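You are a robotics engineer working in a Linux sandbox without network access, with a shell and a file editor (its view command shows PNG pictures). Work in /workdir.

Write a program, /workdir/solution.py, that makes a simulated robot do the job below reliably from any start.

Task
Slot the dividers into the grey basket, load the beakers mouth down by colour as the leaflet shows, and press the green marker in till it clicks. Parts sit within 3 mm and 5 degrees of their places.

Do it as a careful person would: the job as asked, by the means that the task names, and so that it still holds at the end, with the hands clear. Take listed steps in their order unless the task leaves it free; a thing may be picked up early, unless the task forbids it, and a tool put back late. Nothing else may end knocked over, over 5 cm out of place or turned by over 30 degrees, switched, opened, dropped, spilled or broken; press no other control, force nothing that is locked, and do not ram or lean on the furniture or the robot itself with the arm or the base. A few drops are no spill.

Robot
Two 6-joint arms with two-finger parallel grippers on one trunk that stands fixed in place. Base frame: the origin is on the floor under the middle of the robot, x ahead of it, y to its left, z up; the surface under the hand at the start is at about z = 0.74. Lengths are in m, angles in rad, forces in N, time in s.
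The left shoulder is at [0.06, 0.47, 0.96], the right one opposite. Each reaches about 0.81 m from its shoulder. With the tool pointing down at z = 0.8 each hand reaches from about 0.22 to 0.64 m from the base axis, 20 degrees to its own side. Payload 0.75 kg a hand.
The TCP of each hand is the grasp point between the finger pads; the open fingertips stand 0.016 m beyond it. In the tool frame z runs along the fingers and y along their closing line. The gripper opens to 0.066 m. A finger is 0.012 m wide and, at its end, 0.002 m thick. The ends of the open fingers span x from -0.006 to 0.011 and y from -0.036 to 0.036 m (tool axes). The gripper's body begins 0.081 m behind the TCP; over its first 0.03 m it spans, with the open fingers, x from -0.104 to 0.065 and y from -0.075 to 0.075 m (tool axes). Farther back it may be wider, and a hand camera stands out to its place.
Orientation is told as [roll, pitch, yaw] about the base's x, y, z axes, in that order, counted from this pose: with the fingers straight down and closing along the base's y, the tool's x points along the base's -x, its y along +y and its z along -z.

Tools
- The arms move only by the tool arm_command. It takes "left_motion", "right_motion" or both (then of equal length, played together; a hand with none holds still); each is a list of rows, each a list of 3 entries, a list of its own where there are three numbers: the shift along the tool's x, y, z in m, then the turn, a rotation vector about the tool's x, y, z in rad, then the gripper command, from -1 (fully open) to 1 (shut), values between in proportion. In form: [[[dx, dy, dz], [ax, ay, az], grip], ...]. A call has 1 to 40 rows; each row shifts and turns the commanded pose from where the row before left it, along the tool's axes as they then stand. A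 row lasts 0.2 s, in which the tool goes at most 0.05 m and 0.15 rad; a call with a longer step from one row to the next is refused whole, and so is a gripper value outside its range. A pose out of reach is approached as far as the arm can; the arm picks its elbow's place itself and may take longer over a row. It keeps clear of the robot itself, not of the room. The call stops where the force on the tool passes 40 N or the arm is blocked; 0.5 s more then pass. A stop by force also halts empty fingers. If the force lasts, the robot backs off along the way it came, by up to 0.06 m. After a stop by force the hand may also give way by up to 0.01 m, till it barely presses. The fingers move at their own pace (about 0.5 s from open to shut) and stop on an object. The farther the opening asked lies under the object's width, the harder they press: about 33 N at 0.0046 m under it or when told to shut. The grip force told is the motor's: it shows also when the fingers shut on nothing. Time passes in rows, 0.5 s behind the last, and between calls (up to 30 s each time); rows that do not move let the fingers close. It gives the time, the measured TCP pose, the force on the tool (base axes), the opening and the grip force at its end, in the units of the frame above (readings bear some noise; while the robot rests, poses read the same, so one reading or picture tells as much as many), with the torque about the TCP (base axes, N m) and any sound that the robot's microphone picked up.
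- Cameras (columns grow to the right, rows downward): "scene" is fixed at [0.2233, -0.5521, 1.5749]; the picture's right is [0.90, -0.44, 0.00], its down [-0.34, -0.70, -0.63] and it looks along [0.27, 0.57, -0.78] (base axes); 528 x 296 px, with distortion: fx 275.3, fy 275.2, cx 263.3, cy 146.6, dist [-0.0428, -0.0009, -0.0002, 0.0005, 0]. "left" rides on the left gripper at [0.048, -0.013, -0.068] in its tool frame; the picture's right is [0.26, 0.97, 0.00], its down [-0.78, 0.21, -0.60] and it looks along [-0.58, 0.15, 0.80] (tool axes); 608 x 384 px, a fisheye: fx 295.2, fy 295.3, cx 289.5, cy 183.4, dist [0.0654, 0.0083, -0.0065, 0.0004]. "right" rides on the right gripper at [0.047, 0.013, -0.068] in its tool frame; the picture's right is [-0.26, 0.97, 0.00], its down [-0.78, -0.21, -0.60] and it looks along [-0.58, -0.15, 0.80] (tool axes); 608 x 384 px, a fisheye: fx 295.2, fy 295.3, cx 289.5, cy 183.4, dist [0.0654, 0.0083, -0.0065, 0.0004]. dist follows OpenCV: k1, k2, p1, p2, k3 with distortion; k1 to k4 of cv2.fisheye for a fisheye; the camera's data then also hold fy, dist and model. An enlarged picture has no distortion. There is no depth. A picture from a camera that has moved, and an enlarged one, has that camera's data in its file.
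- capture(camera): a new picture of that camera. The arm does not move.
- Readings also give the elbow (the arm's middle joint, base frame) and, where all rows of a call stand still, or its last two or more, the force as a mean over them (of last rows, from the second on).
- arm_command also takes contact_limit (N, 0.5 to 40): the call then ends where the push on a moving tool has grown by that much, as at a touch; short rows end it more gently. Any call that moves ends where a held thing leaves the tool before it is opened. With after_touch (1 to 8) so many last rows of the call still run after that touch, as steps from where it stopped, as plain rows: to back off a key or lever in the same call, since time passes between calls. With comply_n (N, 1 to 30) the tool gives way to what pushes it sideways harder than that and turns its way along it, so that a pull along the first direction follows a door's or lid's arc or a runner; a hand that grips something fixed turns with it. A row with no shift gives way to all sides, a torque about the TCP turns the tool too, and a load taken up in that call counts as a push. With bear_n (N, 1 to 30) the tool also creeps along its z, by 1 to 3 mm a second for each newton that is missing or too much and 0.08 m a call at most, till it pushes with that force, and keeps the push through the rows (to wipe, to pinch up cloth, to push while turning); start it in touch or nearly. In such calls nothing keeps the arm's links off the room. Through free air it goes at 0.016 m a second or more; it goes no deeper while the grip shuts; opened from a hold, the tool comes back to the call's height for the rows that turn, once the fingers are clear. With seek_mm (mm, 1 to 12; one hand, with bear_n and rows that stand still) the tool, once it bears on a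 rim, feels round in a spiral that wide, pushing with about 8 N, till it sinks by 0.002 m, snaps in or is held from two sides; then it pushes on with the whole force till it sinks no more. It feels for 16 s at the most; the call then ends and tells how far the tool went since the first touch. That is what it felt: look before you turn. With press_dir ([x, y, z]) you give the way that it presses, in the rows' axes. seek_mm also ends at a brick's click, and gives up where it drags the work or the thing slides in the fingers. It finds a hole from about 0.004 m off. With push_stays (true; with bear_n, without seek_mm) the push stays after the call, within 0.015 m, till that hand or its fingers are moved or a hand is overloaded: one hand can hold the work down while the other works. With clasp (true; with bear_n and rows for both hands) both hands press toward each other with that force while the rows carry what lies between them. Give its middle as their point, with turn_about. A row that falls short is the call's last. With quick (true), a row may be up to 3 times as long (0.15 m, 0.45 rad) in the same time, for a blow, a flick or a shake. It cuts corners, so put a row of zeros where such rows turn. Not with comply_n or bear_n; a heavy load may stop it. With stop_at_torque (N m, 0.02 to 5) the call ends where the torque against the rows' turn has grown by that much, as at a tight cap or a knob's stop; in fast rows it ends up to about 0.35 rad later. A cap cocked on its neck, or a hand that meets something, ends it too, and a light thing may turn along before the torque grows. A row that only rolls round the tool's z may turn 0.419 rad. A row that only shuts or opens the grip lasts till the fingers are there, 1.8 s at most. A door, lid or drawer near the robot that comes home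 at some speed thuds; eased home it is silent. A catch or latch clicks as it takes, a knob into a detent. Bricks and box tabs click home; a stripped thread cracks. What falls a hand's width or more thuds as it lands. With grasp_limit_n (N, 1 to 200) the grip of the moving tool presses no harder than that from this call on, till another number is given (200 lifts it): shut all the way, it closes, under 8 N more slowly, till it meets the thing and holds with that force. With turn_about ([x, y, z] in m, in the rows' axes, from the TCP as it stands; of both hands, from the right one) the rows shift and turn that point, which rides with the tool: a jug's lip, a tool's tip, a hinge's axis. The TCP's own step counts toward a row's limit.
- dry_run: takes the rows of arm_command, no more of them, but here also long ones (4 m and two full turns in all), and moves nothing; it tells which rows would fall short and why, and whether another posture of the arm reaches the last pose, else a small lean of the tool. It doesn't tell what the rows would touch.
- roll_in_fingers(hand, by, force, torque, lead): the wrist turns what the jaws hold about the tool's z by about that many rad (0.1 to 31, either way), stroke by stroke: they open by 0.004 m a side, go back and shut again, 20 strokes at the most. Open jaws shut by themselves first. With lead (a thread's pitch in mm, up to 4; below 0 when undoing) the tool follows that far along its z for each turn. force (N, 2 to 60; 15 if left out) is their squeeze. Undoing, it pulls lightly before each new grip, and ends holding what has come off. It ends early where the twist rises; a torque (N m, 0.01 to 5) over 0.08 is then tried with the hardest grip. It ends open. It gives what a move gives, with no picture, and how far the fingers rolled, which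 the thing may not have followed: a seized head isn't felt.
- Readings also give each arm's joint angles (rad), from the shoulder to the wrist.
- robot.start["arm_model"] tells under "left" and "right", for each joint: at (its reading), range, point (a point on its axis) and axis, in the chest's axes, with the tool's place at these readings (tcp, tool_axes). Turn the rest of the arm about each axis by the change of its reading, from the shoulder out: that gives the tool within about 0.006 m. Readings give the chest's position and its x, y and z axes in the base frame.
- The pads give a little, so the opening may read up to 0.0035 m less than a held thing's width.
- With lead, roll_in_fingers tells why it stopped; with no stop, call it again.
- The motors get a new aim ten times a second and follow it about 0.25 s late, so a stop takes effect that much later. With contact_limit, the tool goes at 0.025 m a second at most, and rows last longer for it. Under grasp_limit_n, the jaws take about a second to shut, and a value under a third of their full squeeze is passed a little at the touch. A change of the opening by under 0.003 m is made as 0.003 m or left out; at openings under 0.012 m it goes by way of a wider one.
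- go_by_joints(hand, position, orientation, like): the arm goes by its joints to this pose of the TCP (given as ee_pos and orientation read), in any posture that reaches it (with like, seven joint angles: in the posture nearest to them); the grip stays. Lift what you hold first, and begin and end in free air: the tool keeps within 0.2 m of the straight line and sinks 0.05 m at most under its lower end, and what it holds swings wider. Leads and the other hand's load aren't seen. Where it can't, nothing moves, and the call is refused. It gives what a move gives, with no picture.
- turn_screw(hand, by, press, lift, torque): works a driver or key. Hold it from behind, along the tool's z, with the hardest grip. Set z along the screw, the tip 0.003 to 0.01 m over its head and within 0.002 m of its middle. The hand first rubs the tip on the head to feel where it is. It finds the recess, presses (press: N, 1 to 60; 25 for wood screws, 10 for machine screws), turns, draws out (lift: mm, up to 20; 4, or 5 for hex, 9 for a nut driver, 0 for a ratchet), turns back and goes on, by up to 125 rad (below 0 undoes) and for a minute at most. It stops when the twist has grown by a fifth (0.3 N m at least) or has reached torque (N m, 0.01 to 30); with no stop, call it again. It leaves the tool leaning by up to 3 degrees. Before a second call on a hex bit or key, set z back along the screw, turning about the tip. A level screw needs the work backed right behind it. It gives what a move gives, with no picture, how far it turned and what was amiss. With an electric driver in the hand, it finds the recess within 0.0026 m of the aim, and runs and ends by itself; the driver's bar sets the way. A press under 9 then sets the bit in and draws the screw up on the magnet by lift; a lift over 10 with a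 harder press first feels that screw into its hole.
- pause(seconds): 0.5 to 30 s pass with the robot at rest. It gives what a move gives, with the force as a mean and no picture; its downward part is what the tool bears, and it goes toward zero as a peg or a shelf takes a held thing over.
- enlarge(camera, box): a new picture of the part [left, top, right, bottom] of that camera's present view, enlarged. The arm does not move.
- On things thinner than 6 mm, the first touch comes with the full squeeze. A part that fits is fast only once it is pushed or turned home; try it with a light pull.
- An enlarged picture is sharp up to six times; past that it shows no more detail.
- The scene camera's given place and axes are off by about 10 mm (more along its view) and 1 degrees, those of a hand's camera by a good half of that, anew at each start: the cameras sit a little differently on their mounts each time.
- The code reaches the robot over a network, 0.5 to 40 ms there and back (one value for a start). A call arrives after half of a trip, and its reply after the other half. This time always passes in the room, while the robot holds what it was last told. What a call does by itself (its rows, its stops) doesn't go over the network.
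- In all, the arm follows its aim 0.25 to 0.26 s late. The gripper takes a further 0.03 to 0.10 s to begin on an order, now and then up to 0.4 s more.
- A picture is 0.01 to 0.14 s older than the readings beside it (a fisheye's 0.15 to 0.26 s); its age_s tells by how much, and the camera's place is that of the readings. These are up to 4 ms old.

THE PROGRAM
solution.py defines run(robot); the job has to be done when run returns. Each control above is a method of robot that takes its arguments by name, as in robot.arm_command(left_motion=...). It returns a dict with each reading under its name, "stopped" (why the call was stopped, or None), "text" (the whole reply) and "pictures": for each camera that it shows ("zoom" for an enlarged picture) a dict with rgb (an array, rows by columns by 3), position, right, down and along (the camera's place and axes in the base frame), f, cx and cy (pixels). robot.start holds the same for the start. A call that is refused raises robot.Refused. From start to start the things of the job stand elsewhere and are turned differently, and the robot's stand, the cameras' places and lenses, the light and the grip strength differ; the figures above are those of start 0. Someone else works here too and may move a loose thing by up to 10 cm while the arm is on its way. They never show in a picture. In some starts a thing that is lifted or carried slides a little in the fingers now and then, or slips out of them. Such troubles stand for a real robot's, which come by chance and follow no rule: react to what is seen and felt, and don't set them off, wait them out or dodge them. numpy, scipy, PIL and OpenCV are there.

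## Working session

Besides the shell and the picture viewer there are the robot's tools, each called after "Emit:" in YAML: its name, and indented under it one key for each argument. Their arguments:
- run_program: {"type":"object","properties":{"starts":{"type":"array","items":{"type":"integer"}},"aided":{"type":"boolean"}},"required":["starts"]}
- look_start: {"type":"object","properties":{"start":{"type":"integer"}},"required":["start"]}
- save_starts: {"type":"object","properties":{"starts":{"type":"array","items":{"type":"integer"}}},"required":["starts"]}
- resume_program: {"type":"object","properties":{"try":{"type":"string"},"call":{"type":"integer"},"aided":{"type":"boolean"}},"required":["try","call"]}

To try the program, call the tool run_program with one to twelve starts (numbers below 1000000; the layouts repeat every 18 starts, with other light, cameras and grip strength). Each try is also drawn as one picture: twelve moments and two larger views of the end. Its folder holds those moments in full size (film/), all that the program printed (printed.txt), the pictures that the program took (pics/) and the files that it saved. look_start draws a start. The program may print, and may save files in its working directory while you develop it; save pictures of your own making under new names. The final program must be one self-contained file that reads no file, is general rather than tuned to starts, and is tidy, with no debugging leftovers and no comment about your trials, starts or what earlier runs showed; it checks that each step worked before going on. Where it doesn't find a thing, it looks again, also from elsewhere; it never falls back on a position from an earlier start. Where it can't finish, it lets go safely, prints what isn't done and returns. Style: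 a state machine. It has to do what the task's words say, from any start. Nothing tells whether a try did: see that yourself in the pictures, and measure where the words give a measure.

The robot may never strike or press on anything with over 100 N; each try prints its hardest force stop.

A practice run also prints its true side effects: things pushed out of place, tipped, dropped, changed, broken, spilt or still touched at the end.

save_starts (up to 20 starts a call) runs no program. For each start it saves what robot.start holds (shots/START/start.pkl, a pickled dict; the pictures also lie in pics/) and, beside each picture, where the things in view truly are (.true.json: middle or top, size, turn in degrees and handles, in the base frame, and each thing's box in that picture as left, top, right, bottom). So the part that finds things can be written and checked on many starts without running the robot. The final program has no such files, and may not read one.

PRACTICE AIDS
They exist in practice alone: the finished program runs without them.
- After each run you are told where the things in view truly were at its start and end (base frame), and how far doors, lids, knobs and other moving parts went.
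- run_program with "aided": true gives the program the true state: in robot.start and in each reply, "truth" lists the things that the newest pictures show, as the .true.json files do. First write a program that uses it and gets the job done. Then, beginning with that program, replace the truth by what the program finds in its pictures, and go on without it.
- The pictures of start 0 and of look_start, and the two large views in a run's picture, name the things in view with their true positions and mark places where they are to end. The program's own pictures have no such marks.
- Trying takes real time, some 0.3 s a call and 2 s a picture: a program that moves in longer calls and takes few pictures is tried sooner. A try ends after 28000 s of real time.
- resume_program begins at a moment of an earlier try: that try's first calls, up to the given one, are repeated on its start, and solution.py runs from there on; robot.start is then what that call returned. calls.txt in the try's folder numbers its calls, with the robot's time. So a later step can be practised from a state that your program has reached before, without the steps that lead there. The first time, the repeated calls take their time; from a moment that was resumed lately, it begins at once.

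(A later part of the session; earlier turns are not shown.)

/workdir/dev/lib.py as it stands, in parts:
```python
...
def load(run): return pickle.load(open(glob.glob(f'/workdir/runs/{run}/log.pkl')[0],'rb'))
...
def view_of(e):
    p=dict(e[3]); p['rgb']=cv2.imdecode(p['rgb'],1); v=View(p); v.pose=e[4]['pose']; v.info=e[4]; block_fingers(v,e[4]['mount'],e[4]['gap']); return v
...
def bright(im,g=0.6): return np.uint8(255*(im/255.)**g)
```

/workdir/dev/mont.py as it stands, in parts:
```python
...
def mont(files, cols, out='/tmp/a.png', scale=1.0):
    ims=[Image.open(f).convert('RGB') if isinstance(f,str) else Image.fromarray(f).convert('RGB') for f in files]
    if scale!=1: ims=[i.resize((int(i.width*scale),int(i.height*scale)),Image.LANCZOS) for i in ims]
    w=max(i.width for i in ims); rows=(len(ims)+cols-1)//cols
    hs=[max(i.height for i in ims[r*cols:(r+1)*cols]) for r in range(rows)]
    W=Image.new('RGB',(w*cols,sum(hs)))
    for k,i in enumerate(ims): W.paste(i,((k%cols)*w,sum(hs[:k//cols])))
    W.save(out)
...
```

View /workdir/start0/pics/000_scene.png

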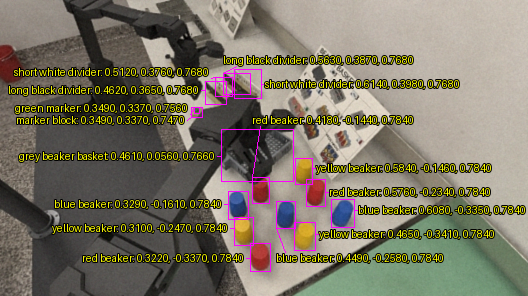

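```bash
cd /workdir && cat dev/x3.py dev/x4.py dev/t_e.py dev/t_b.py dev/t_s.py dev/mont.py; ls runs/012_start0 runs/012_start0/pics | head -30
```

```text
S6 = [1e3] * 3 + [57.3] * 3
PINCH = np.array([0.0015, 0, 0.011])
def truth(name, src=None):
    return [t for t in (src or SPY.start['truth']) if name in t['name']]
def grasp(point, yaw, tilt):
    R = tool_rotation(yaw, tilt); return pose(R, point - R @ PINCH)
def above(a, G, h):
    T = shift(0, 0, h) @ G; return a.lean_in(T, T[:3, 3] - 0.05 * UP)
def refit(c, v, part, doubt=0.004, sig=0.03):
    T = inverse(v.pose) @ part.T; f = part.refine(v, T, c.parts, [doubt] * 3 + [sig] * 3, doubt)
    say('  fit', part.name, '%.2f %d' % (f.match, f.count), pose_vector(inverse(T) @ f.T) * S6); note('part', part.name, part.T.copy(), v.pose @ f.T)
    return f
def side_view(c, a, part, u):
    o = c.other(a); o.swing(c.viewpoint(o, part.place + [0, 0, 0.02] - 0.12 * heading(c.bearing(o, part.place)), 0.97, 0, 0.6)); v = o.look(); refit(c, v, part); c.park(o)
def run(robot):
    c = Cell(robot); c.survey(); L, R = c.left, c.right
    for t in sorted(truth(' divider'), key=lambda t: t['centre'][0]):
        c.dividers.append(Divider(t['name'].split()[1], flat_pose(*t['centre'][:2], np.radians(t['yaw']), TABLE + STAND_FLOOR)))
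    for t in SPY.start['truth']:
        if t['name'].endswith('beaker'): c.beakers.append(Beaker(t['name'].split()[0], flat_pose(*t['centre'][:2], 0)))
    c.marker = Marker(flat_pose(*truth('green marker')[0]['centre'][:2], 0, TABLE + BLOCK_HEIGHT))
    for p in ((0.42, -0.2), (0.55, -0.3)):
        R.swing(c.viewpoint(R, np.array([*p, 0.8]), 1.08)); R.look()
    c.park(R)
    for p in ((0.5, 0.36), (0.36, 0.25)):
        L.swing(c.viewpoint(L, np.array([*p, 0.76]), 1.0)); L.look()
    slots = {'black': [flat_pose(0, k * 0.035, 0, FLOOR) for k in (1, -1)], 'white': [flat_pose(k * 0.0375, 0, np.pi / 2, FLOOR) for k in (1, -1)]}
    for n, d in enumerate([c.dividers[i] for i in (0, 2, 1, 3)]):
        a = L; b = c.bearing(a, d.place); yaw = b + wrap(yaw_of(d.T) - b, np.pi); tilt = (0, 0.35, 0, 0.35)[n]
        G = grasp(d.place + 0.035 * UP, yaw, tilt); a.set_gap(0.03)
        a.swing(above(a, G, 0.09)); v = a.look(); f = refit(c, v, d); W = v.pose @ f.T
        d.T = flat_pose(W[0, 3], W[1, 3], yaw_of(W), TABLE + STAND_FLOOR); yaw = yaw + wrap(yaw_of(d.T) - yaw, np.pi); G = grasp(d.place + 0.035 * UP, yaw, tilt)
        a.line(above(a, G, 0.03)); refit(c, a.look(), d); a.line(G); a.settle(G); a.set_gap(0); say('grip', a.gap, a.reply['left_grip_force'], a.miss(G) * S6)
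        hold = inverse(a.tool) @ d.T; refit(c, a.look(), d)
        a.line(shift(0, 0, 0.025) @ G, 0.006); a.line(above(a, G, 0.11)); d.T = a.tool @ hold; refit(c, a.look(), d)
        slot = slots[d.colour].pop(0); flip = max((np.eye(4), HALF_TURN), key=lambda F: a.chain.slack(c.basket.T @ slot @ F @ inverse(hold)) + 0.001 * np.cos(a.chain.to_polar(c.basket.T @ slot @ F @ inverse(hold))[5]))
        goal = lambda h: shift(0, 0, h) @ c.basket.T @ slot @ flip @ inverse(hold)
        a.swing(above(a, goal(0), 0.11)); d.T = a.tool @ hold
        v = a.look(); c.sight_basket(v); refit(c, v, d)
        if n in (0, 2): side_view(c, a, d, None)
        a.line(above(a, goal(0), 0.07)); a.line(goal(0.051)); ok = a.settle(goal(0.051), hold[:3, 3], 0.0006, 0.002, 0.006); d.T = a.tool @ hold; say('pre', ok, a.miss(goal(0.051), hold[:3, 3]) * S6)
        v = a.look(); c.sight_basket(v); refit(c, v, d)
        for h in (0.036, 0.018, -0.002):
            a.line(goal(h), 0.005, free=False); say('  in', h, a.miss(goal(h), hold[:3, 3]) * S6, a.reply['left_ft_force'])
        d.T = a.tool @ hold; refit(c, a.look(), d)
        a.set_gap(0.03); d.T = c.basket.T @ slot; a.line(above(a, goal(0), 0.04)); a.line(above(a, goal(0), 0.12)); v = a.look(); c.sight_basket(v); refit(c, v, d); c.rise(a)
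    c.park(L); a = R
    for n, (colour, i, j) in enumerate((('blue', 1, 1), ('blue', 0, 1), ('yellow', 1, 0), ('red', 0, -1))):
        b = min([b for b in c.beakers if b.colour == colour and b.place[2] < TABLE + 0.003], key=lambda b: b.place[0])
        cell = apply(c.basket.T, [i * 0.075, j * 0.07, FLOOR])
        tilt = next(t for t in np.arange(0, 1, 0.02) if a.chain.slack(grasp(cell + 0.125 * UP, c.bearing(a, cell), t)) > 0.002)
        G = grasp(b.place + 0.072 * UP, c.bearing(a, b.place), tilt); a.set_gap(0.066); say('beaker tilt', tilt)
        a.swing(above(a, G, 0.12)); a.line(above(a, G, 0.06)); v = a.look(); f = refit(c, v, b); b.T = flat_pose(*(v.pose @ f.T)[:2, 3], 0)
        G = grasp(b.place + 0.072 * UP, c.bearing(a, b.place), tilt)
        a.line(above(a, G, 0.025)); a.line(G); a.settle(G); refit(c, a.look(), b)
        a.set_gap(0, grasp_limit_n=(10, 15, 25, 15)[n]); say('grip', a.gap, a.reply['right_grip_force'], a.miss(G) * S6); hold = inverse(a.tool) @ b.T; refit(c, a.look(), b)
        a.line(above(a, G, 0.115)); b.T = a.tool @ hold; refit(c, a.look(), b)
        goal = lambda h: pose(rot((c.bearing(a, cell) - c.bearing(a, G[:3, 3])) * UP), apply(c.basket.T, [i * 0.075, j * 0.07, FLOOR + h])) @ inverse(hold)
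        a.swing(above(a, goal(0), 0.11)); b.T = a.tool @ hold; v = a.look(); c.sight_basket(v); refit(c, v, b)
        a.line(above(a, goal(0), 0.055)); a.settle(above(a, goal(0), 0.055), hold[:3, 3], 0.0015); b.T = a.tool @ hold; v = a.look(); c.sight_basket(v); refit(c, v, b)
        a.line(goal(0.03), 0.008, free=False); say('  in', a.miss(goal(0.03), hold[:3, 3]) * S6); a.line(goal(0.005), 0.008); ok = a.settle(goal(0.004), hold[:3, 3])
        a.line(goal(-0.002), 0.003, free=False); say('  down', ok, a.miss(goal(0), hold[:3, 3]) * S6, a.reply['right_ft_force'])
        a.set_gap(0.06); b.T = goal(0) @ hold; refit(c, a.look(), b); a.line(above(a, goal(0), 0.035)); a.line(above(a, goal(0), 0.1)); v = a.look(); c.sight_basket(v); refit(c, v, b); c.rise(a)
    say('cells', [apply(c.basket.T, [i * 0.075, j * 0.07, 0])[:2] * 1e3 for i, j in ((1, 1), (0, 1), (1, 0), (0, -1))])
    c.park(R); a = L; m = c.marker
    G = grasp(m.place + 0.008 * UP, c.bearing(a, m.place), 0); a.set_gap(0.05, grasp_limit_n=200)
    a.swing(above(a, G, 0.12)); a.line(above(a, G, 0.05)); v = a.look(); f = refit(c, v, m); m.T = flat_pose(*(v.pose @ f.T)[:2, 3], 0, m.T[2, 3])
    G = grasp(m.place + 0.008 * UP, c.bearing(a, m.place), 0); a.line(above(a, G, 0.015)); a.line(G); a.settle(G); a.set_gap(0); say('grip', a.gap, a.miss(G) * S6); hold = inverse(a.tool) @ m.T
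    a.line(shift(0, 0, 0.02) @ G, 0.005); a.line(above(a, G, 0.12)); m.T = a.tool @ hold; refit(c, a.look(), m); a.look([220, 110, 360, 250])
    so = lambda: apply(c.basket.T, SOCKET); yaw = yaw_of(c.basket.T) + np.pi / 2; yaw = c.bearing(a, so()) + wrap(yaw - c.bearing(a, so()), np.pi)
    goal = lambda h: pose(rot((yaw - c.bearing(a, G[:3, 3])) * UP), so() + h * UP) @ inverse(hold)
    a.swing(above(a, goal(0), 0.08)); m.T = a.tool @ hold; v = a.look(); c.sight_basket(v); refit(c, v, m)
    a.line(goal(0.03)); a.line(goal(0.014)); say('pre', a.settle(goal(0.013), hold[:3, 3], 0.0005)); m.T = a.tool @ hold; v = a.look(); c.sight_basket(v); refit(c, v, m)
    for h in (0.006, 0.002, -0.003, -0.008, -0.014, -0.022, -0.03):
        a.line(goal(h), 0.003, free=False); say('  press', h, a.miss(goal(0), hold[:3, 3]) * S6, a.reply['left_ft_force'])
    a.line(goal(0)); a.set_gap(0.04); m.T = goal(0) @ hold; a.line(above(a, goal(0), 0.03)); refit(c, a.look(), m); c.park(a)
S6 = [1e3] * 3 + [57.3] * 3
PINCH = np.array([0.0015, 0, 0.011])
def truth(name, src=None):
    return [t for t in (src or SPY.start['truth']) if name in t['name']]
def grasp(point, yaw, tilt):
    R = tool_rotation(yaw, tilt); return pose(R, point - R @ PINCH)
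def above(a, G, h):
    T = shift(0, 0, h) @ G; return a.lean_in(T, T[:3, 3] - 0.05 * UP)
def refit(c, v, part, doubt=0.004, sig=0.03):
    T = inverse(v.pose) @ part.T; f = part.refine(v, T, c.parts, [doubt] * 3 + [sig] * 3, doubt)
    say('  fit', part.name, '%.2f %d' % (f.match, f.count), pose_vector(inverse(T) @ f.T) * S6); note('part', part.name, part.T.copy(), v.pose @ f.T)
    return f
def zoom(a, p, r):
    v = a.look(); uv = v.pixels_of(p); h = max(52, 295 * r / np.linalg.norm(p - v.pose[:3, 3]))
    uv = np.clip(uv, h, v.size - h - 1); return a.look([*(uv - h), *(uv + h)])
def run(robot):
    c = Cell(robot); c.survey(); L, R = c.left, c.right
    for t in SPY.start['truth']:
        if t['name'].endswith('beaker'): c.beakers.append(Beaker(t['name'].split()[0], flat_pose(*t['centre'][:2], 0)))
    for p in ((0.38, -0.27), (0.58, -0.27), (0.55, -0.08), (0.36, -0.05)):
        R.swing(c.viewpoint(R, np.array([*p, 0.8]), 1.1, 0, 0), 0.04); R.look()
    b = min(c.beakers, key=lambda b: b.place[0] + b.place[1] * 0.3 if b.place[0] > 0.36 else 9)
    R.swing(c.viewpoint(R, b.place + 0.04 * UP, 0.93, 0, 0.75), 0.04); zoom(R, b.place + 0.044 * UP, 0.06); note('part', b.name, b.T, b.T)
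    c.park(R)
    for p in ((0.54, 0.42), (0.36, 0.25), (0.52, 0.25)):
        L.swing(c.viewpoint(L, np.array([*p, 0.76]), 1.06, 0, 0), 0.04); L.look()
        if truth('green marker', SPY.truth): m = c.marker = Marker(flat_pose(*truth('green marker', SPY.truth)[0]['centre'][:2], 0, TABLE + BLOCK_HEIGHT))
    a = L; a.set_gap(0.05)
    so = lambda: apply(c.basket.T, SOCKET)
    tilt = next(t for t in np.arange(0, 1, 0.02) if a.chain.slack(grasp(so() + 0.04 * UP, c.bearing(a, so()), t)) > 0.006); say('tilt', tilt)
    G = grasp(m.place + 0.008 * UP, c.bearing(a, m.place), tilt)
    a.swing(above(a, G, 0.12)); a.line(above(a, G, 0.05)); v = zoom(a, m.place, 0.035); f = refit(c, v, m); m.T = flat_pose(*(v.pose @ f.T)[:2, 3], 0, m.T[2, 3])
    G = grasp(m.place + 0.008 * UP, c.bearing(a, m.place), tilt); a.line(above(a, G, 0.015)); a.line(G); a.settle(G); a.set_gap(0); say('grip', a.gap, a.miss(G) * S6); hold = inverse(a.tool) @ m.T
    a.line(shift(0, 0, 0.02) @ G, 0.005); a.line(above(a, G, 0.12)); m.T = a.tool @ hold; refit(c, zoom(a, m.place, 0.02), m)
    goal = lambda h: pose(rot((c.bearing(a, so()) - c.bearing(a, G[:3, 3])) * UP), so() + h * UP) @ inverse(hold)
    a.swing(above(a, goal(0), 0.08)); m.T = a.tool @ hold
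    R.swing(c.viewpoint(R, m.place, 0.95, 0, 0.8), 0.04); refit(c, zoom(R, m.place, 0.03), m); c.park(R)
    v = a.look(); f = c.basket.fit(v, inverse(v.pose) @ c.basket.T, c.parts); W = v.pose @ f.T; say('basket', f.match, f.count, pose_vector(inverse(c.basket.T) @ W) * S6)
    a.line(goal(0.03)); a.line(goal(0.014)); say('pre', a.settle(goal(0.013), hold[:3, 3], 0.0005)); m.T = a.tool @ hold; refit(c, zoom(a, m.place - 0.01 * UP, 0.03), m)
    for h in (0.006, 0.002):
        a.line(goal(h), 0.003, free=False); say('  press', h, a.miss(goal(0), hold[:3, 3]) * S6, a.reply['left_ft_force'])
    variant = int(robot.start['left_ee_pos'][0] * 1e4) % 2; say('variant', variant)
    if variant:
        for h in (-0.003, -0.008, -0.014, -0.022, -0.03):
            a.line(goal(h), 0.003, free=False); say('  press', h, a.miss(goal(0), hold[:3, 3]) * S6, a.reply['left_ft_force'])
    else:
        for n in (8, 16, 24, 30):
            a._send(a._rows(np.eye(4)) * 10, bear_n=n, press_dir=(-a.tool[2, :3]).tolist()); say('  bear', n, a.miss(goal(0), hold[:3, 3]) * S6, a.reply['left_ft_force'], a.reply.get('left_mean force'))
        a.command = a.q.copy()
    a.line(goal(0)); a.set_gap(0.04); m.T = goal(0) @ hold; a.line(above(a, goal(0), 0.03)); refit(c, zoom(a, m.place, 0.03), m); c.park(a)
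from lib import *
ims=[]
for run,ts in (('011_start12',(138.9,247.8)),('012_start0',(153.5,)),('012_start15',(171.2,))):
    log=load(run); V=[e for e in log if e[0]=='view']
    for t in ts:
        e=min([e for e in V if e[1]=='right'],key=lambda e:abs(e[4]['clock']-t)); l=[x for x in V if x[1]=='left' and x[4]['clock']<e[4]['clock']]
        l=[x for x in V if x[1]=='left' and x[4]['clock']>e[4]['clock']][0] if '012' in run else l[-1]
        v=view_of(e); E=Edges(); P=hand_points(l[4]['gap']); E.add(P,P*0); ims.append(draw(v,E,inverse(v.pose)@l[4]['tool'],bright(v.rgb).copy(),col=(255,0,0),s=1)); 
        for u in v.project(apply(inverse(v.pose)@l[4]['tool'],P)): cv2.circle(ims[-1],tuple(np.int32(u).tolist()),1,(255,0,0),-1)
mont(ims,2)
from lib import *
log=load('011_start12'); F=[f for f in fits_of(log) if 'beaker' in f[1] and f[0][4]['clock']<480]
V=[view_of(f[0]) for f in F]
prof=np.array(BEAKER_PROFILE)
for it in range(4):
    A=[];b=[];R=[]
    for v,(e,name,T0,T) in zip(V,F):
        p=make(name,T); p.profile=prof; Tc=inverse(v.pose)@T0; f=p.refine(v,Tc,[],[0.004]*3+[0.03]*3,0.004); W=v.pose@f.T
        ed=p.visible(v,f.T,[]); uv,n,sg=edge_frames(v,ed,f.T); off,st=find_steps(p.image(v),uv,n,sg,2,0.5); ok=(st>0.15)&(abs(off)<1.5)
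        J=pose_jacobian(v,ed.point,n,f.T); out=unit(ed.point*[1,1,0]); dr=(J[:,:3]*out).sum(1)
        B=np.stack([dr*np.interp(ed.point[:,2],prof[:,1],np.eye(5)[k]) for k in range(5)],1)
        J,B,o=J[ok],B[ok],off[ok]
        pri=np.diag(np.array([0.003]*3+[0.008]*3)**-2.)*0.1; x0=pose_vector(inverse(f.T)@Tc)
        Ja=np.vstack([J,np.sqrt(pri)]); Ba=np.vstack([B,np.zeros((6,5))]); oa=np.r_[o,np.sqrt(pri)@x0]
        P=np.eye(len(Ja))-Ja@np.linalg.pinv(Ja); A.append(P@Ba); b.append(P@oa)
        d=apply(inverse(T0),v.pose[:3,3]); u=unit(d[:2]); ax=(inverse(T0)@W)[:2,2]
        R.append([f.match,np.median(np.abs(off)),(W[2,3]-T0[2,3])*1e3,np.degrees(ax@u),(inverse(T0)@W)[:2,3]@u*1e3])
    print(prof[:,0]*1e3,np.median(R,0),np.std(R,0))
    A=np.vstack(A+[np.diag([4,1,1,1,1])*5000]);b=np.concatenate(b+[np.zeros(5)]); prof[:,0]+=np.linalg.lstsq(A,b,rcond=None)[0]
for s in (0,15):
  for e,name,T0,T in fits_of(load(f'012_start{s}')):
    v=view_of(e); p=make(name,T); Tc=inverse(v.pose)@T0; f=p.refine(v,Tc,[],[0.004]*3+[0.03]*3,0.004); print(name,'%.2f %d'%(f.match,f.count),pose_vector(inverse(Tc)@f.T)*([1e3]*3+[57.3]*3))
from lib import *
from lay import truth_of
S6=np.array([1e3]*3+[57.3]*3)
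ims=[]
for run in ('012_start0','012_start15','011_start12'):
    log=load(run); s=int(run.split('start')[1]); tr=sorted([t for t in truth_of(s) if ' divider' in t['name']],key=lambda t:t['centre'][0])
    V=[e for e in log if e[0]=='view' and e[2].startswith('run/') and e[1]=='left'][:3]
    for e in V:
        v=view_of(e); t0=time.time(); best=None
        for T in Stand.candidates(v):
            for q in (0,np.pi/2):
                st=Stand(T@pose(rot(q*UP))); W,f=st.locate(v,[],0.016,0.08); st.T=W
                if best is None or f.match>best[1].match: best=(st,f)
        if not best: print(run,'none'); continue
        st,f=best; c=np.mean([t['centre'] for t in tr],0); print(run,'stand %.2f %d'%(f.match,f.count),(st.place-c)[:2]*1e3,'%.1f'%np.degrees(wrap(yaw_of(st.T)-np.radians(tr[0]['yaw']),np.pi)),'%.1fs'%(time.time()-t0))
        im=draw(v,st.visible(v,f.T,[]),f.T,s=2,col=(255,0,0)); found=[]
        for T in sorted(st.slots(),key=lambda T:np.linalg.norm(T[:3,3]-v.pose[:3,3])):
            R=[]
            for col in ('black','white'):
                d=Divider(col,T); W,f=d.locate(v,found,0.005,0.012,0.04); d.T=W; R.append((d,f,d.coloured(v,f.T,found)))
            d,f,_=max(R,key=lambda r:r[1].match*r[2]); t=min(tr,key=lambda t:np.linalg.norm(t['centre'][:2]-d.place[:2]))
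            print('   ',['%.2f %d %.2f'%(r[1].match,r[1].count,r[2]) for r in R],t['name'][4:11],pose_vector(inverse(T)@d.T)*S6)
            draw(v,d.visible(v,f.T,found),f.T,im,s=2); found.append(d)
        u=np.int32(v.pixels_of(st.place)*2); ims.append(bright(im[max(0,u[1]-200):u[1]+200,max(0,u[0]-240):u[0]+240]))
mont(ims,3)
import sys
from PIL import Image
def mont(files, cols, out='/tmp/a.png', scale=1.0):
    ims=[Image.open(f).convert('RGB') if isinstance(f,str) else Image.fromarray(f).convert('RGB') for f in files]
    if scale!=1: ims=[i.resize((int(i.width*scale),int(i.height*scale)),Image.LANCZOS) for i in ims]
    w=max(i.width for i in ims); rows=(len(ims)+cols-1)//cols
    hs=[max(i.height for i in ims[r*cols:(r+1)*cols]) for r in range(rows)]
    W=Image.new('RGB',(w*cols,sum(hs)))
    for k,i in enumerate(ims): W.paste(i,((k%cols)*w,sum(hs[:k//cols])))
    W.save(out)
if __name__=='__main__':
    mont(sys.argv[3:],int(sys.argv[1]),scale=float(sys.argv[2]))
runs/012_start0:
calls.txt
film
film.png
log.pkl
pics
printed.txt
say.txt
solution.py

runs/012_start0/pics:
000_left.json
000_left.png
000_right.json
000_right.png
000_scene.json
000_scene.png
007_left.json
007_left.png
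011_left.json
011_left.png
015_right.json
015_right.png
019_right.json
019_right.png
023_left.json
023_left.png
026_left.json
026_left.png
030_left.json
```

```bash
cd /workdir && cat runs/012_start0/say.txt | cut -c1-200 | head -70; python3 - <<'E'
import pickle
L=pickle.load(open('runs/012_start0/log.pkl','rb'))
v=[e for e in L if e[0]=='view']
print(v[-1][5][:3])
print({t['name'] for e in v for t in (e[5] or [])})
E
```

```text
  13.4 mount left [0.97 0.99] [ 0.01  0.07 -0.09  0.98 -3.81  2.27]
  21.2 mount right [0.97 0.91] [-0.05 -0.01  0.07  1.32 -0.87  0.42]
  27.4 search 0.8520524515393373
  31.1 basket left doubt 3.2 0.6 match 0.90 n 1017 surprise 2.2
  35.0 basket left doubt 3.4 0.7 match 0.85 n 1008 surprise 0.8
  38.9 basket left doubt 1.5 0.5 match 0.94 n 989 surprise 2.1
  44.4 basket left doubt 1.4 0.4 match 0.77 n 904 surprise 2.6
  49.8 basket left doubt 1.1 0.3 match 0.86 n 1005 surprise 1.8
  53.9 basket left doubt 0.6 0.1 match 0.95 n 949 surprise 1.3
  65.0 basket right doubt 57.7 4.6 match 0.85 n 1080 surprise 1.6
  68.8 basket right doubt 3.8 0.7 match 0.80 n 1010 surprise 1.5
  72.7 basket right doubt 2.5 0.4 match 0.92 n 995 surprise 1.2
  78.2 basket right doubt 1.3 0.2 match 0.78 n 808 surprise 3.5
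  83.6 basket right doubt 1.0 0.2 match 0.92 n 948 surprise 2.0
  87.6 basket right doubt 0.6 0.2 match 0.90 n 955 surprise 1.5
 128.3 tilt 0.0
 134.7   fit green marker 1.00 96 [-0.23  2.84 -0.47 -0.04 -0.4   0.  ]
 139.1 grip 0.0204 [-0.05  0.34 -0.2   0.1  -0.15  0.14]
 145.2   fit green marker 0.86 48 [ 0.73  0.15 -0.08  0.88  0.64 -0.  ]
 154.5   fit green marker 0.50 48 [-0.14 -1.59 -0.59  0.09  0.45  0.  ]
 160.7 basket 0.9247506799637336 718 [ 0.36 -0.7   0.58 -0.34  0.03 -0.04]
 170.9 pre False
 173.0   fit green marker 0.98 55 [ 1.33 -0.41 -0.36  0.41  0.37 -0.  ]
 174.4   press 0.006 [-1.49  1.41 -9.09  0.43  0.47  0.02] [1.4, -1.2, 5.6]
 175.8   press 0.002 [-1.68  1.55 -7.38  0.52  0.53  0.04] [0.3, -0.6, 7.3]
 175.8 variant 0
 178.3   bear 8 [-1.34  1.87 -6.36  0.59  0.44  0.05] [-3.0, 4.6, 7.8] [-1.35, 2.1, 8.56]
 180.8   bear 16 [-2.17  2.4  -3.14  0.71  0.38 -0.05] [-3.7, 6.1, 16.8] [-2.97, 4.97, 15.45]
 183.4   [left_ heard: snap]
 183.4   bear 24 [-4.12  6.4   2.51  1.67  1.01 -0.02] [-4.2, 6.3, 27.7] [-2.84, 5.38, 21.42]
 185.9   bear 30 [-5.08  7.78  2.32  2.09  1.32 -0.05] [-2.8, 7.0, 32.2] [-3.96, 7.06, 30.37]
 191.1   fit green marker 0.04 4 [-0.26 -1.18  1.74  0.01 -0.03 -0.  ]
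 197.4 wall 85
[{'name': 'grey beaker basket', 'centre': [0.458, 0.052, 0.766], 'size': [0.235, 0.246, 0.052], 'yaw': -71.0, 'tilt': 0, 'foot_top_z': [0.74, 0.792]}, {'name': 'long black divider', 'centre': [0.462, 0.365, 0.768], 'size': [0.219, 0.004, 0.044], 'yaw': -78.0, 'tilt': 0, 'foot_top_z': [0.746, 0.79]}, {'name': 'short white divider', 'centre': [0.512, 0.376, 0.768], 'size': [0.204, 0.004, 0.044], 'yaw': 102.0, 'tilt': 180, 'foot_top_z': [0.746, 0.79]}]
{'long black divider', 'marker block', 'red beaker', 'short white divider', 'grey beaker basket', 'yellow beaker', 'green marker', 'leaflet', 'divider stand', 'blue beaker'}
```

View /workdir/runs/011_start12/film.png

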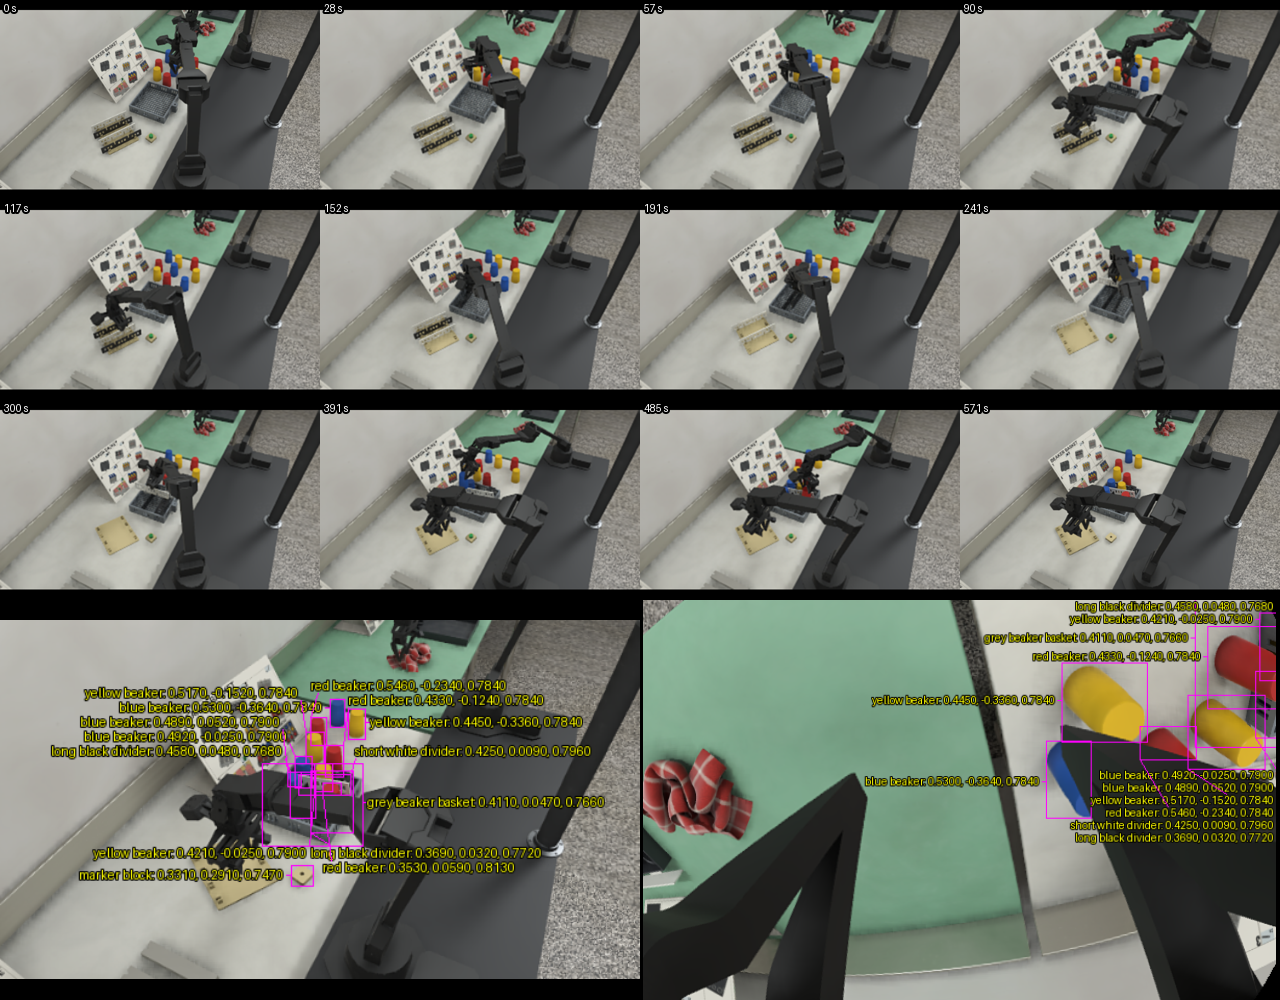

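```bash
cd /workdir && python3 - <<'E'
import sys; sys.path.insert(0,'dev')
from lib import *
ims=[]
for s in (0,9,15):
    log=load(f'012_start{s}')
    V=[e for e in log if e[0]=='view' and e[2].startswith('run/') and e[1]=='right'][:4]
    ims+=[bright(view_of(e).rgb,0.8) for e in V[:3]]
mont(ims,3,scale=0.8)
E
```

```text
(no output)
```

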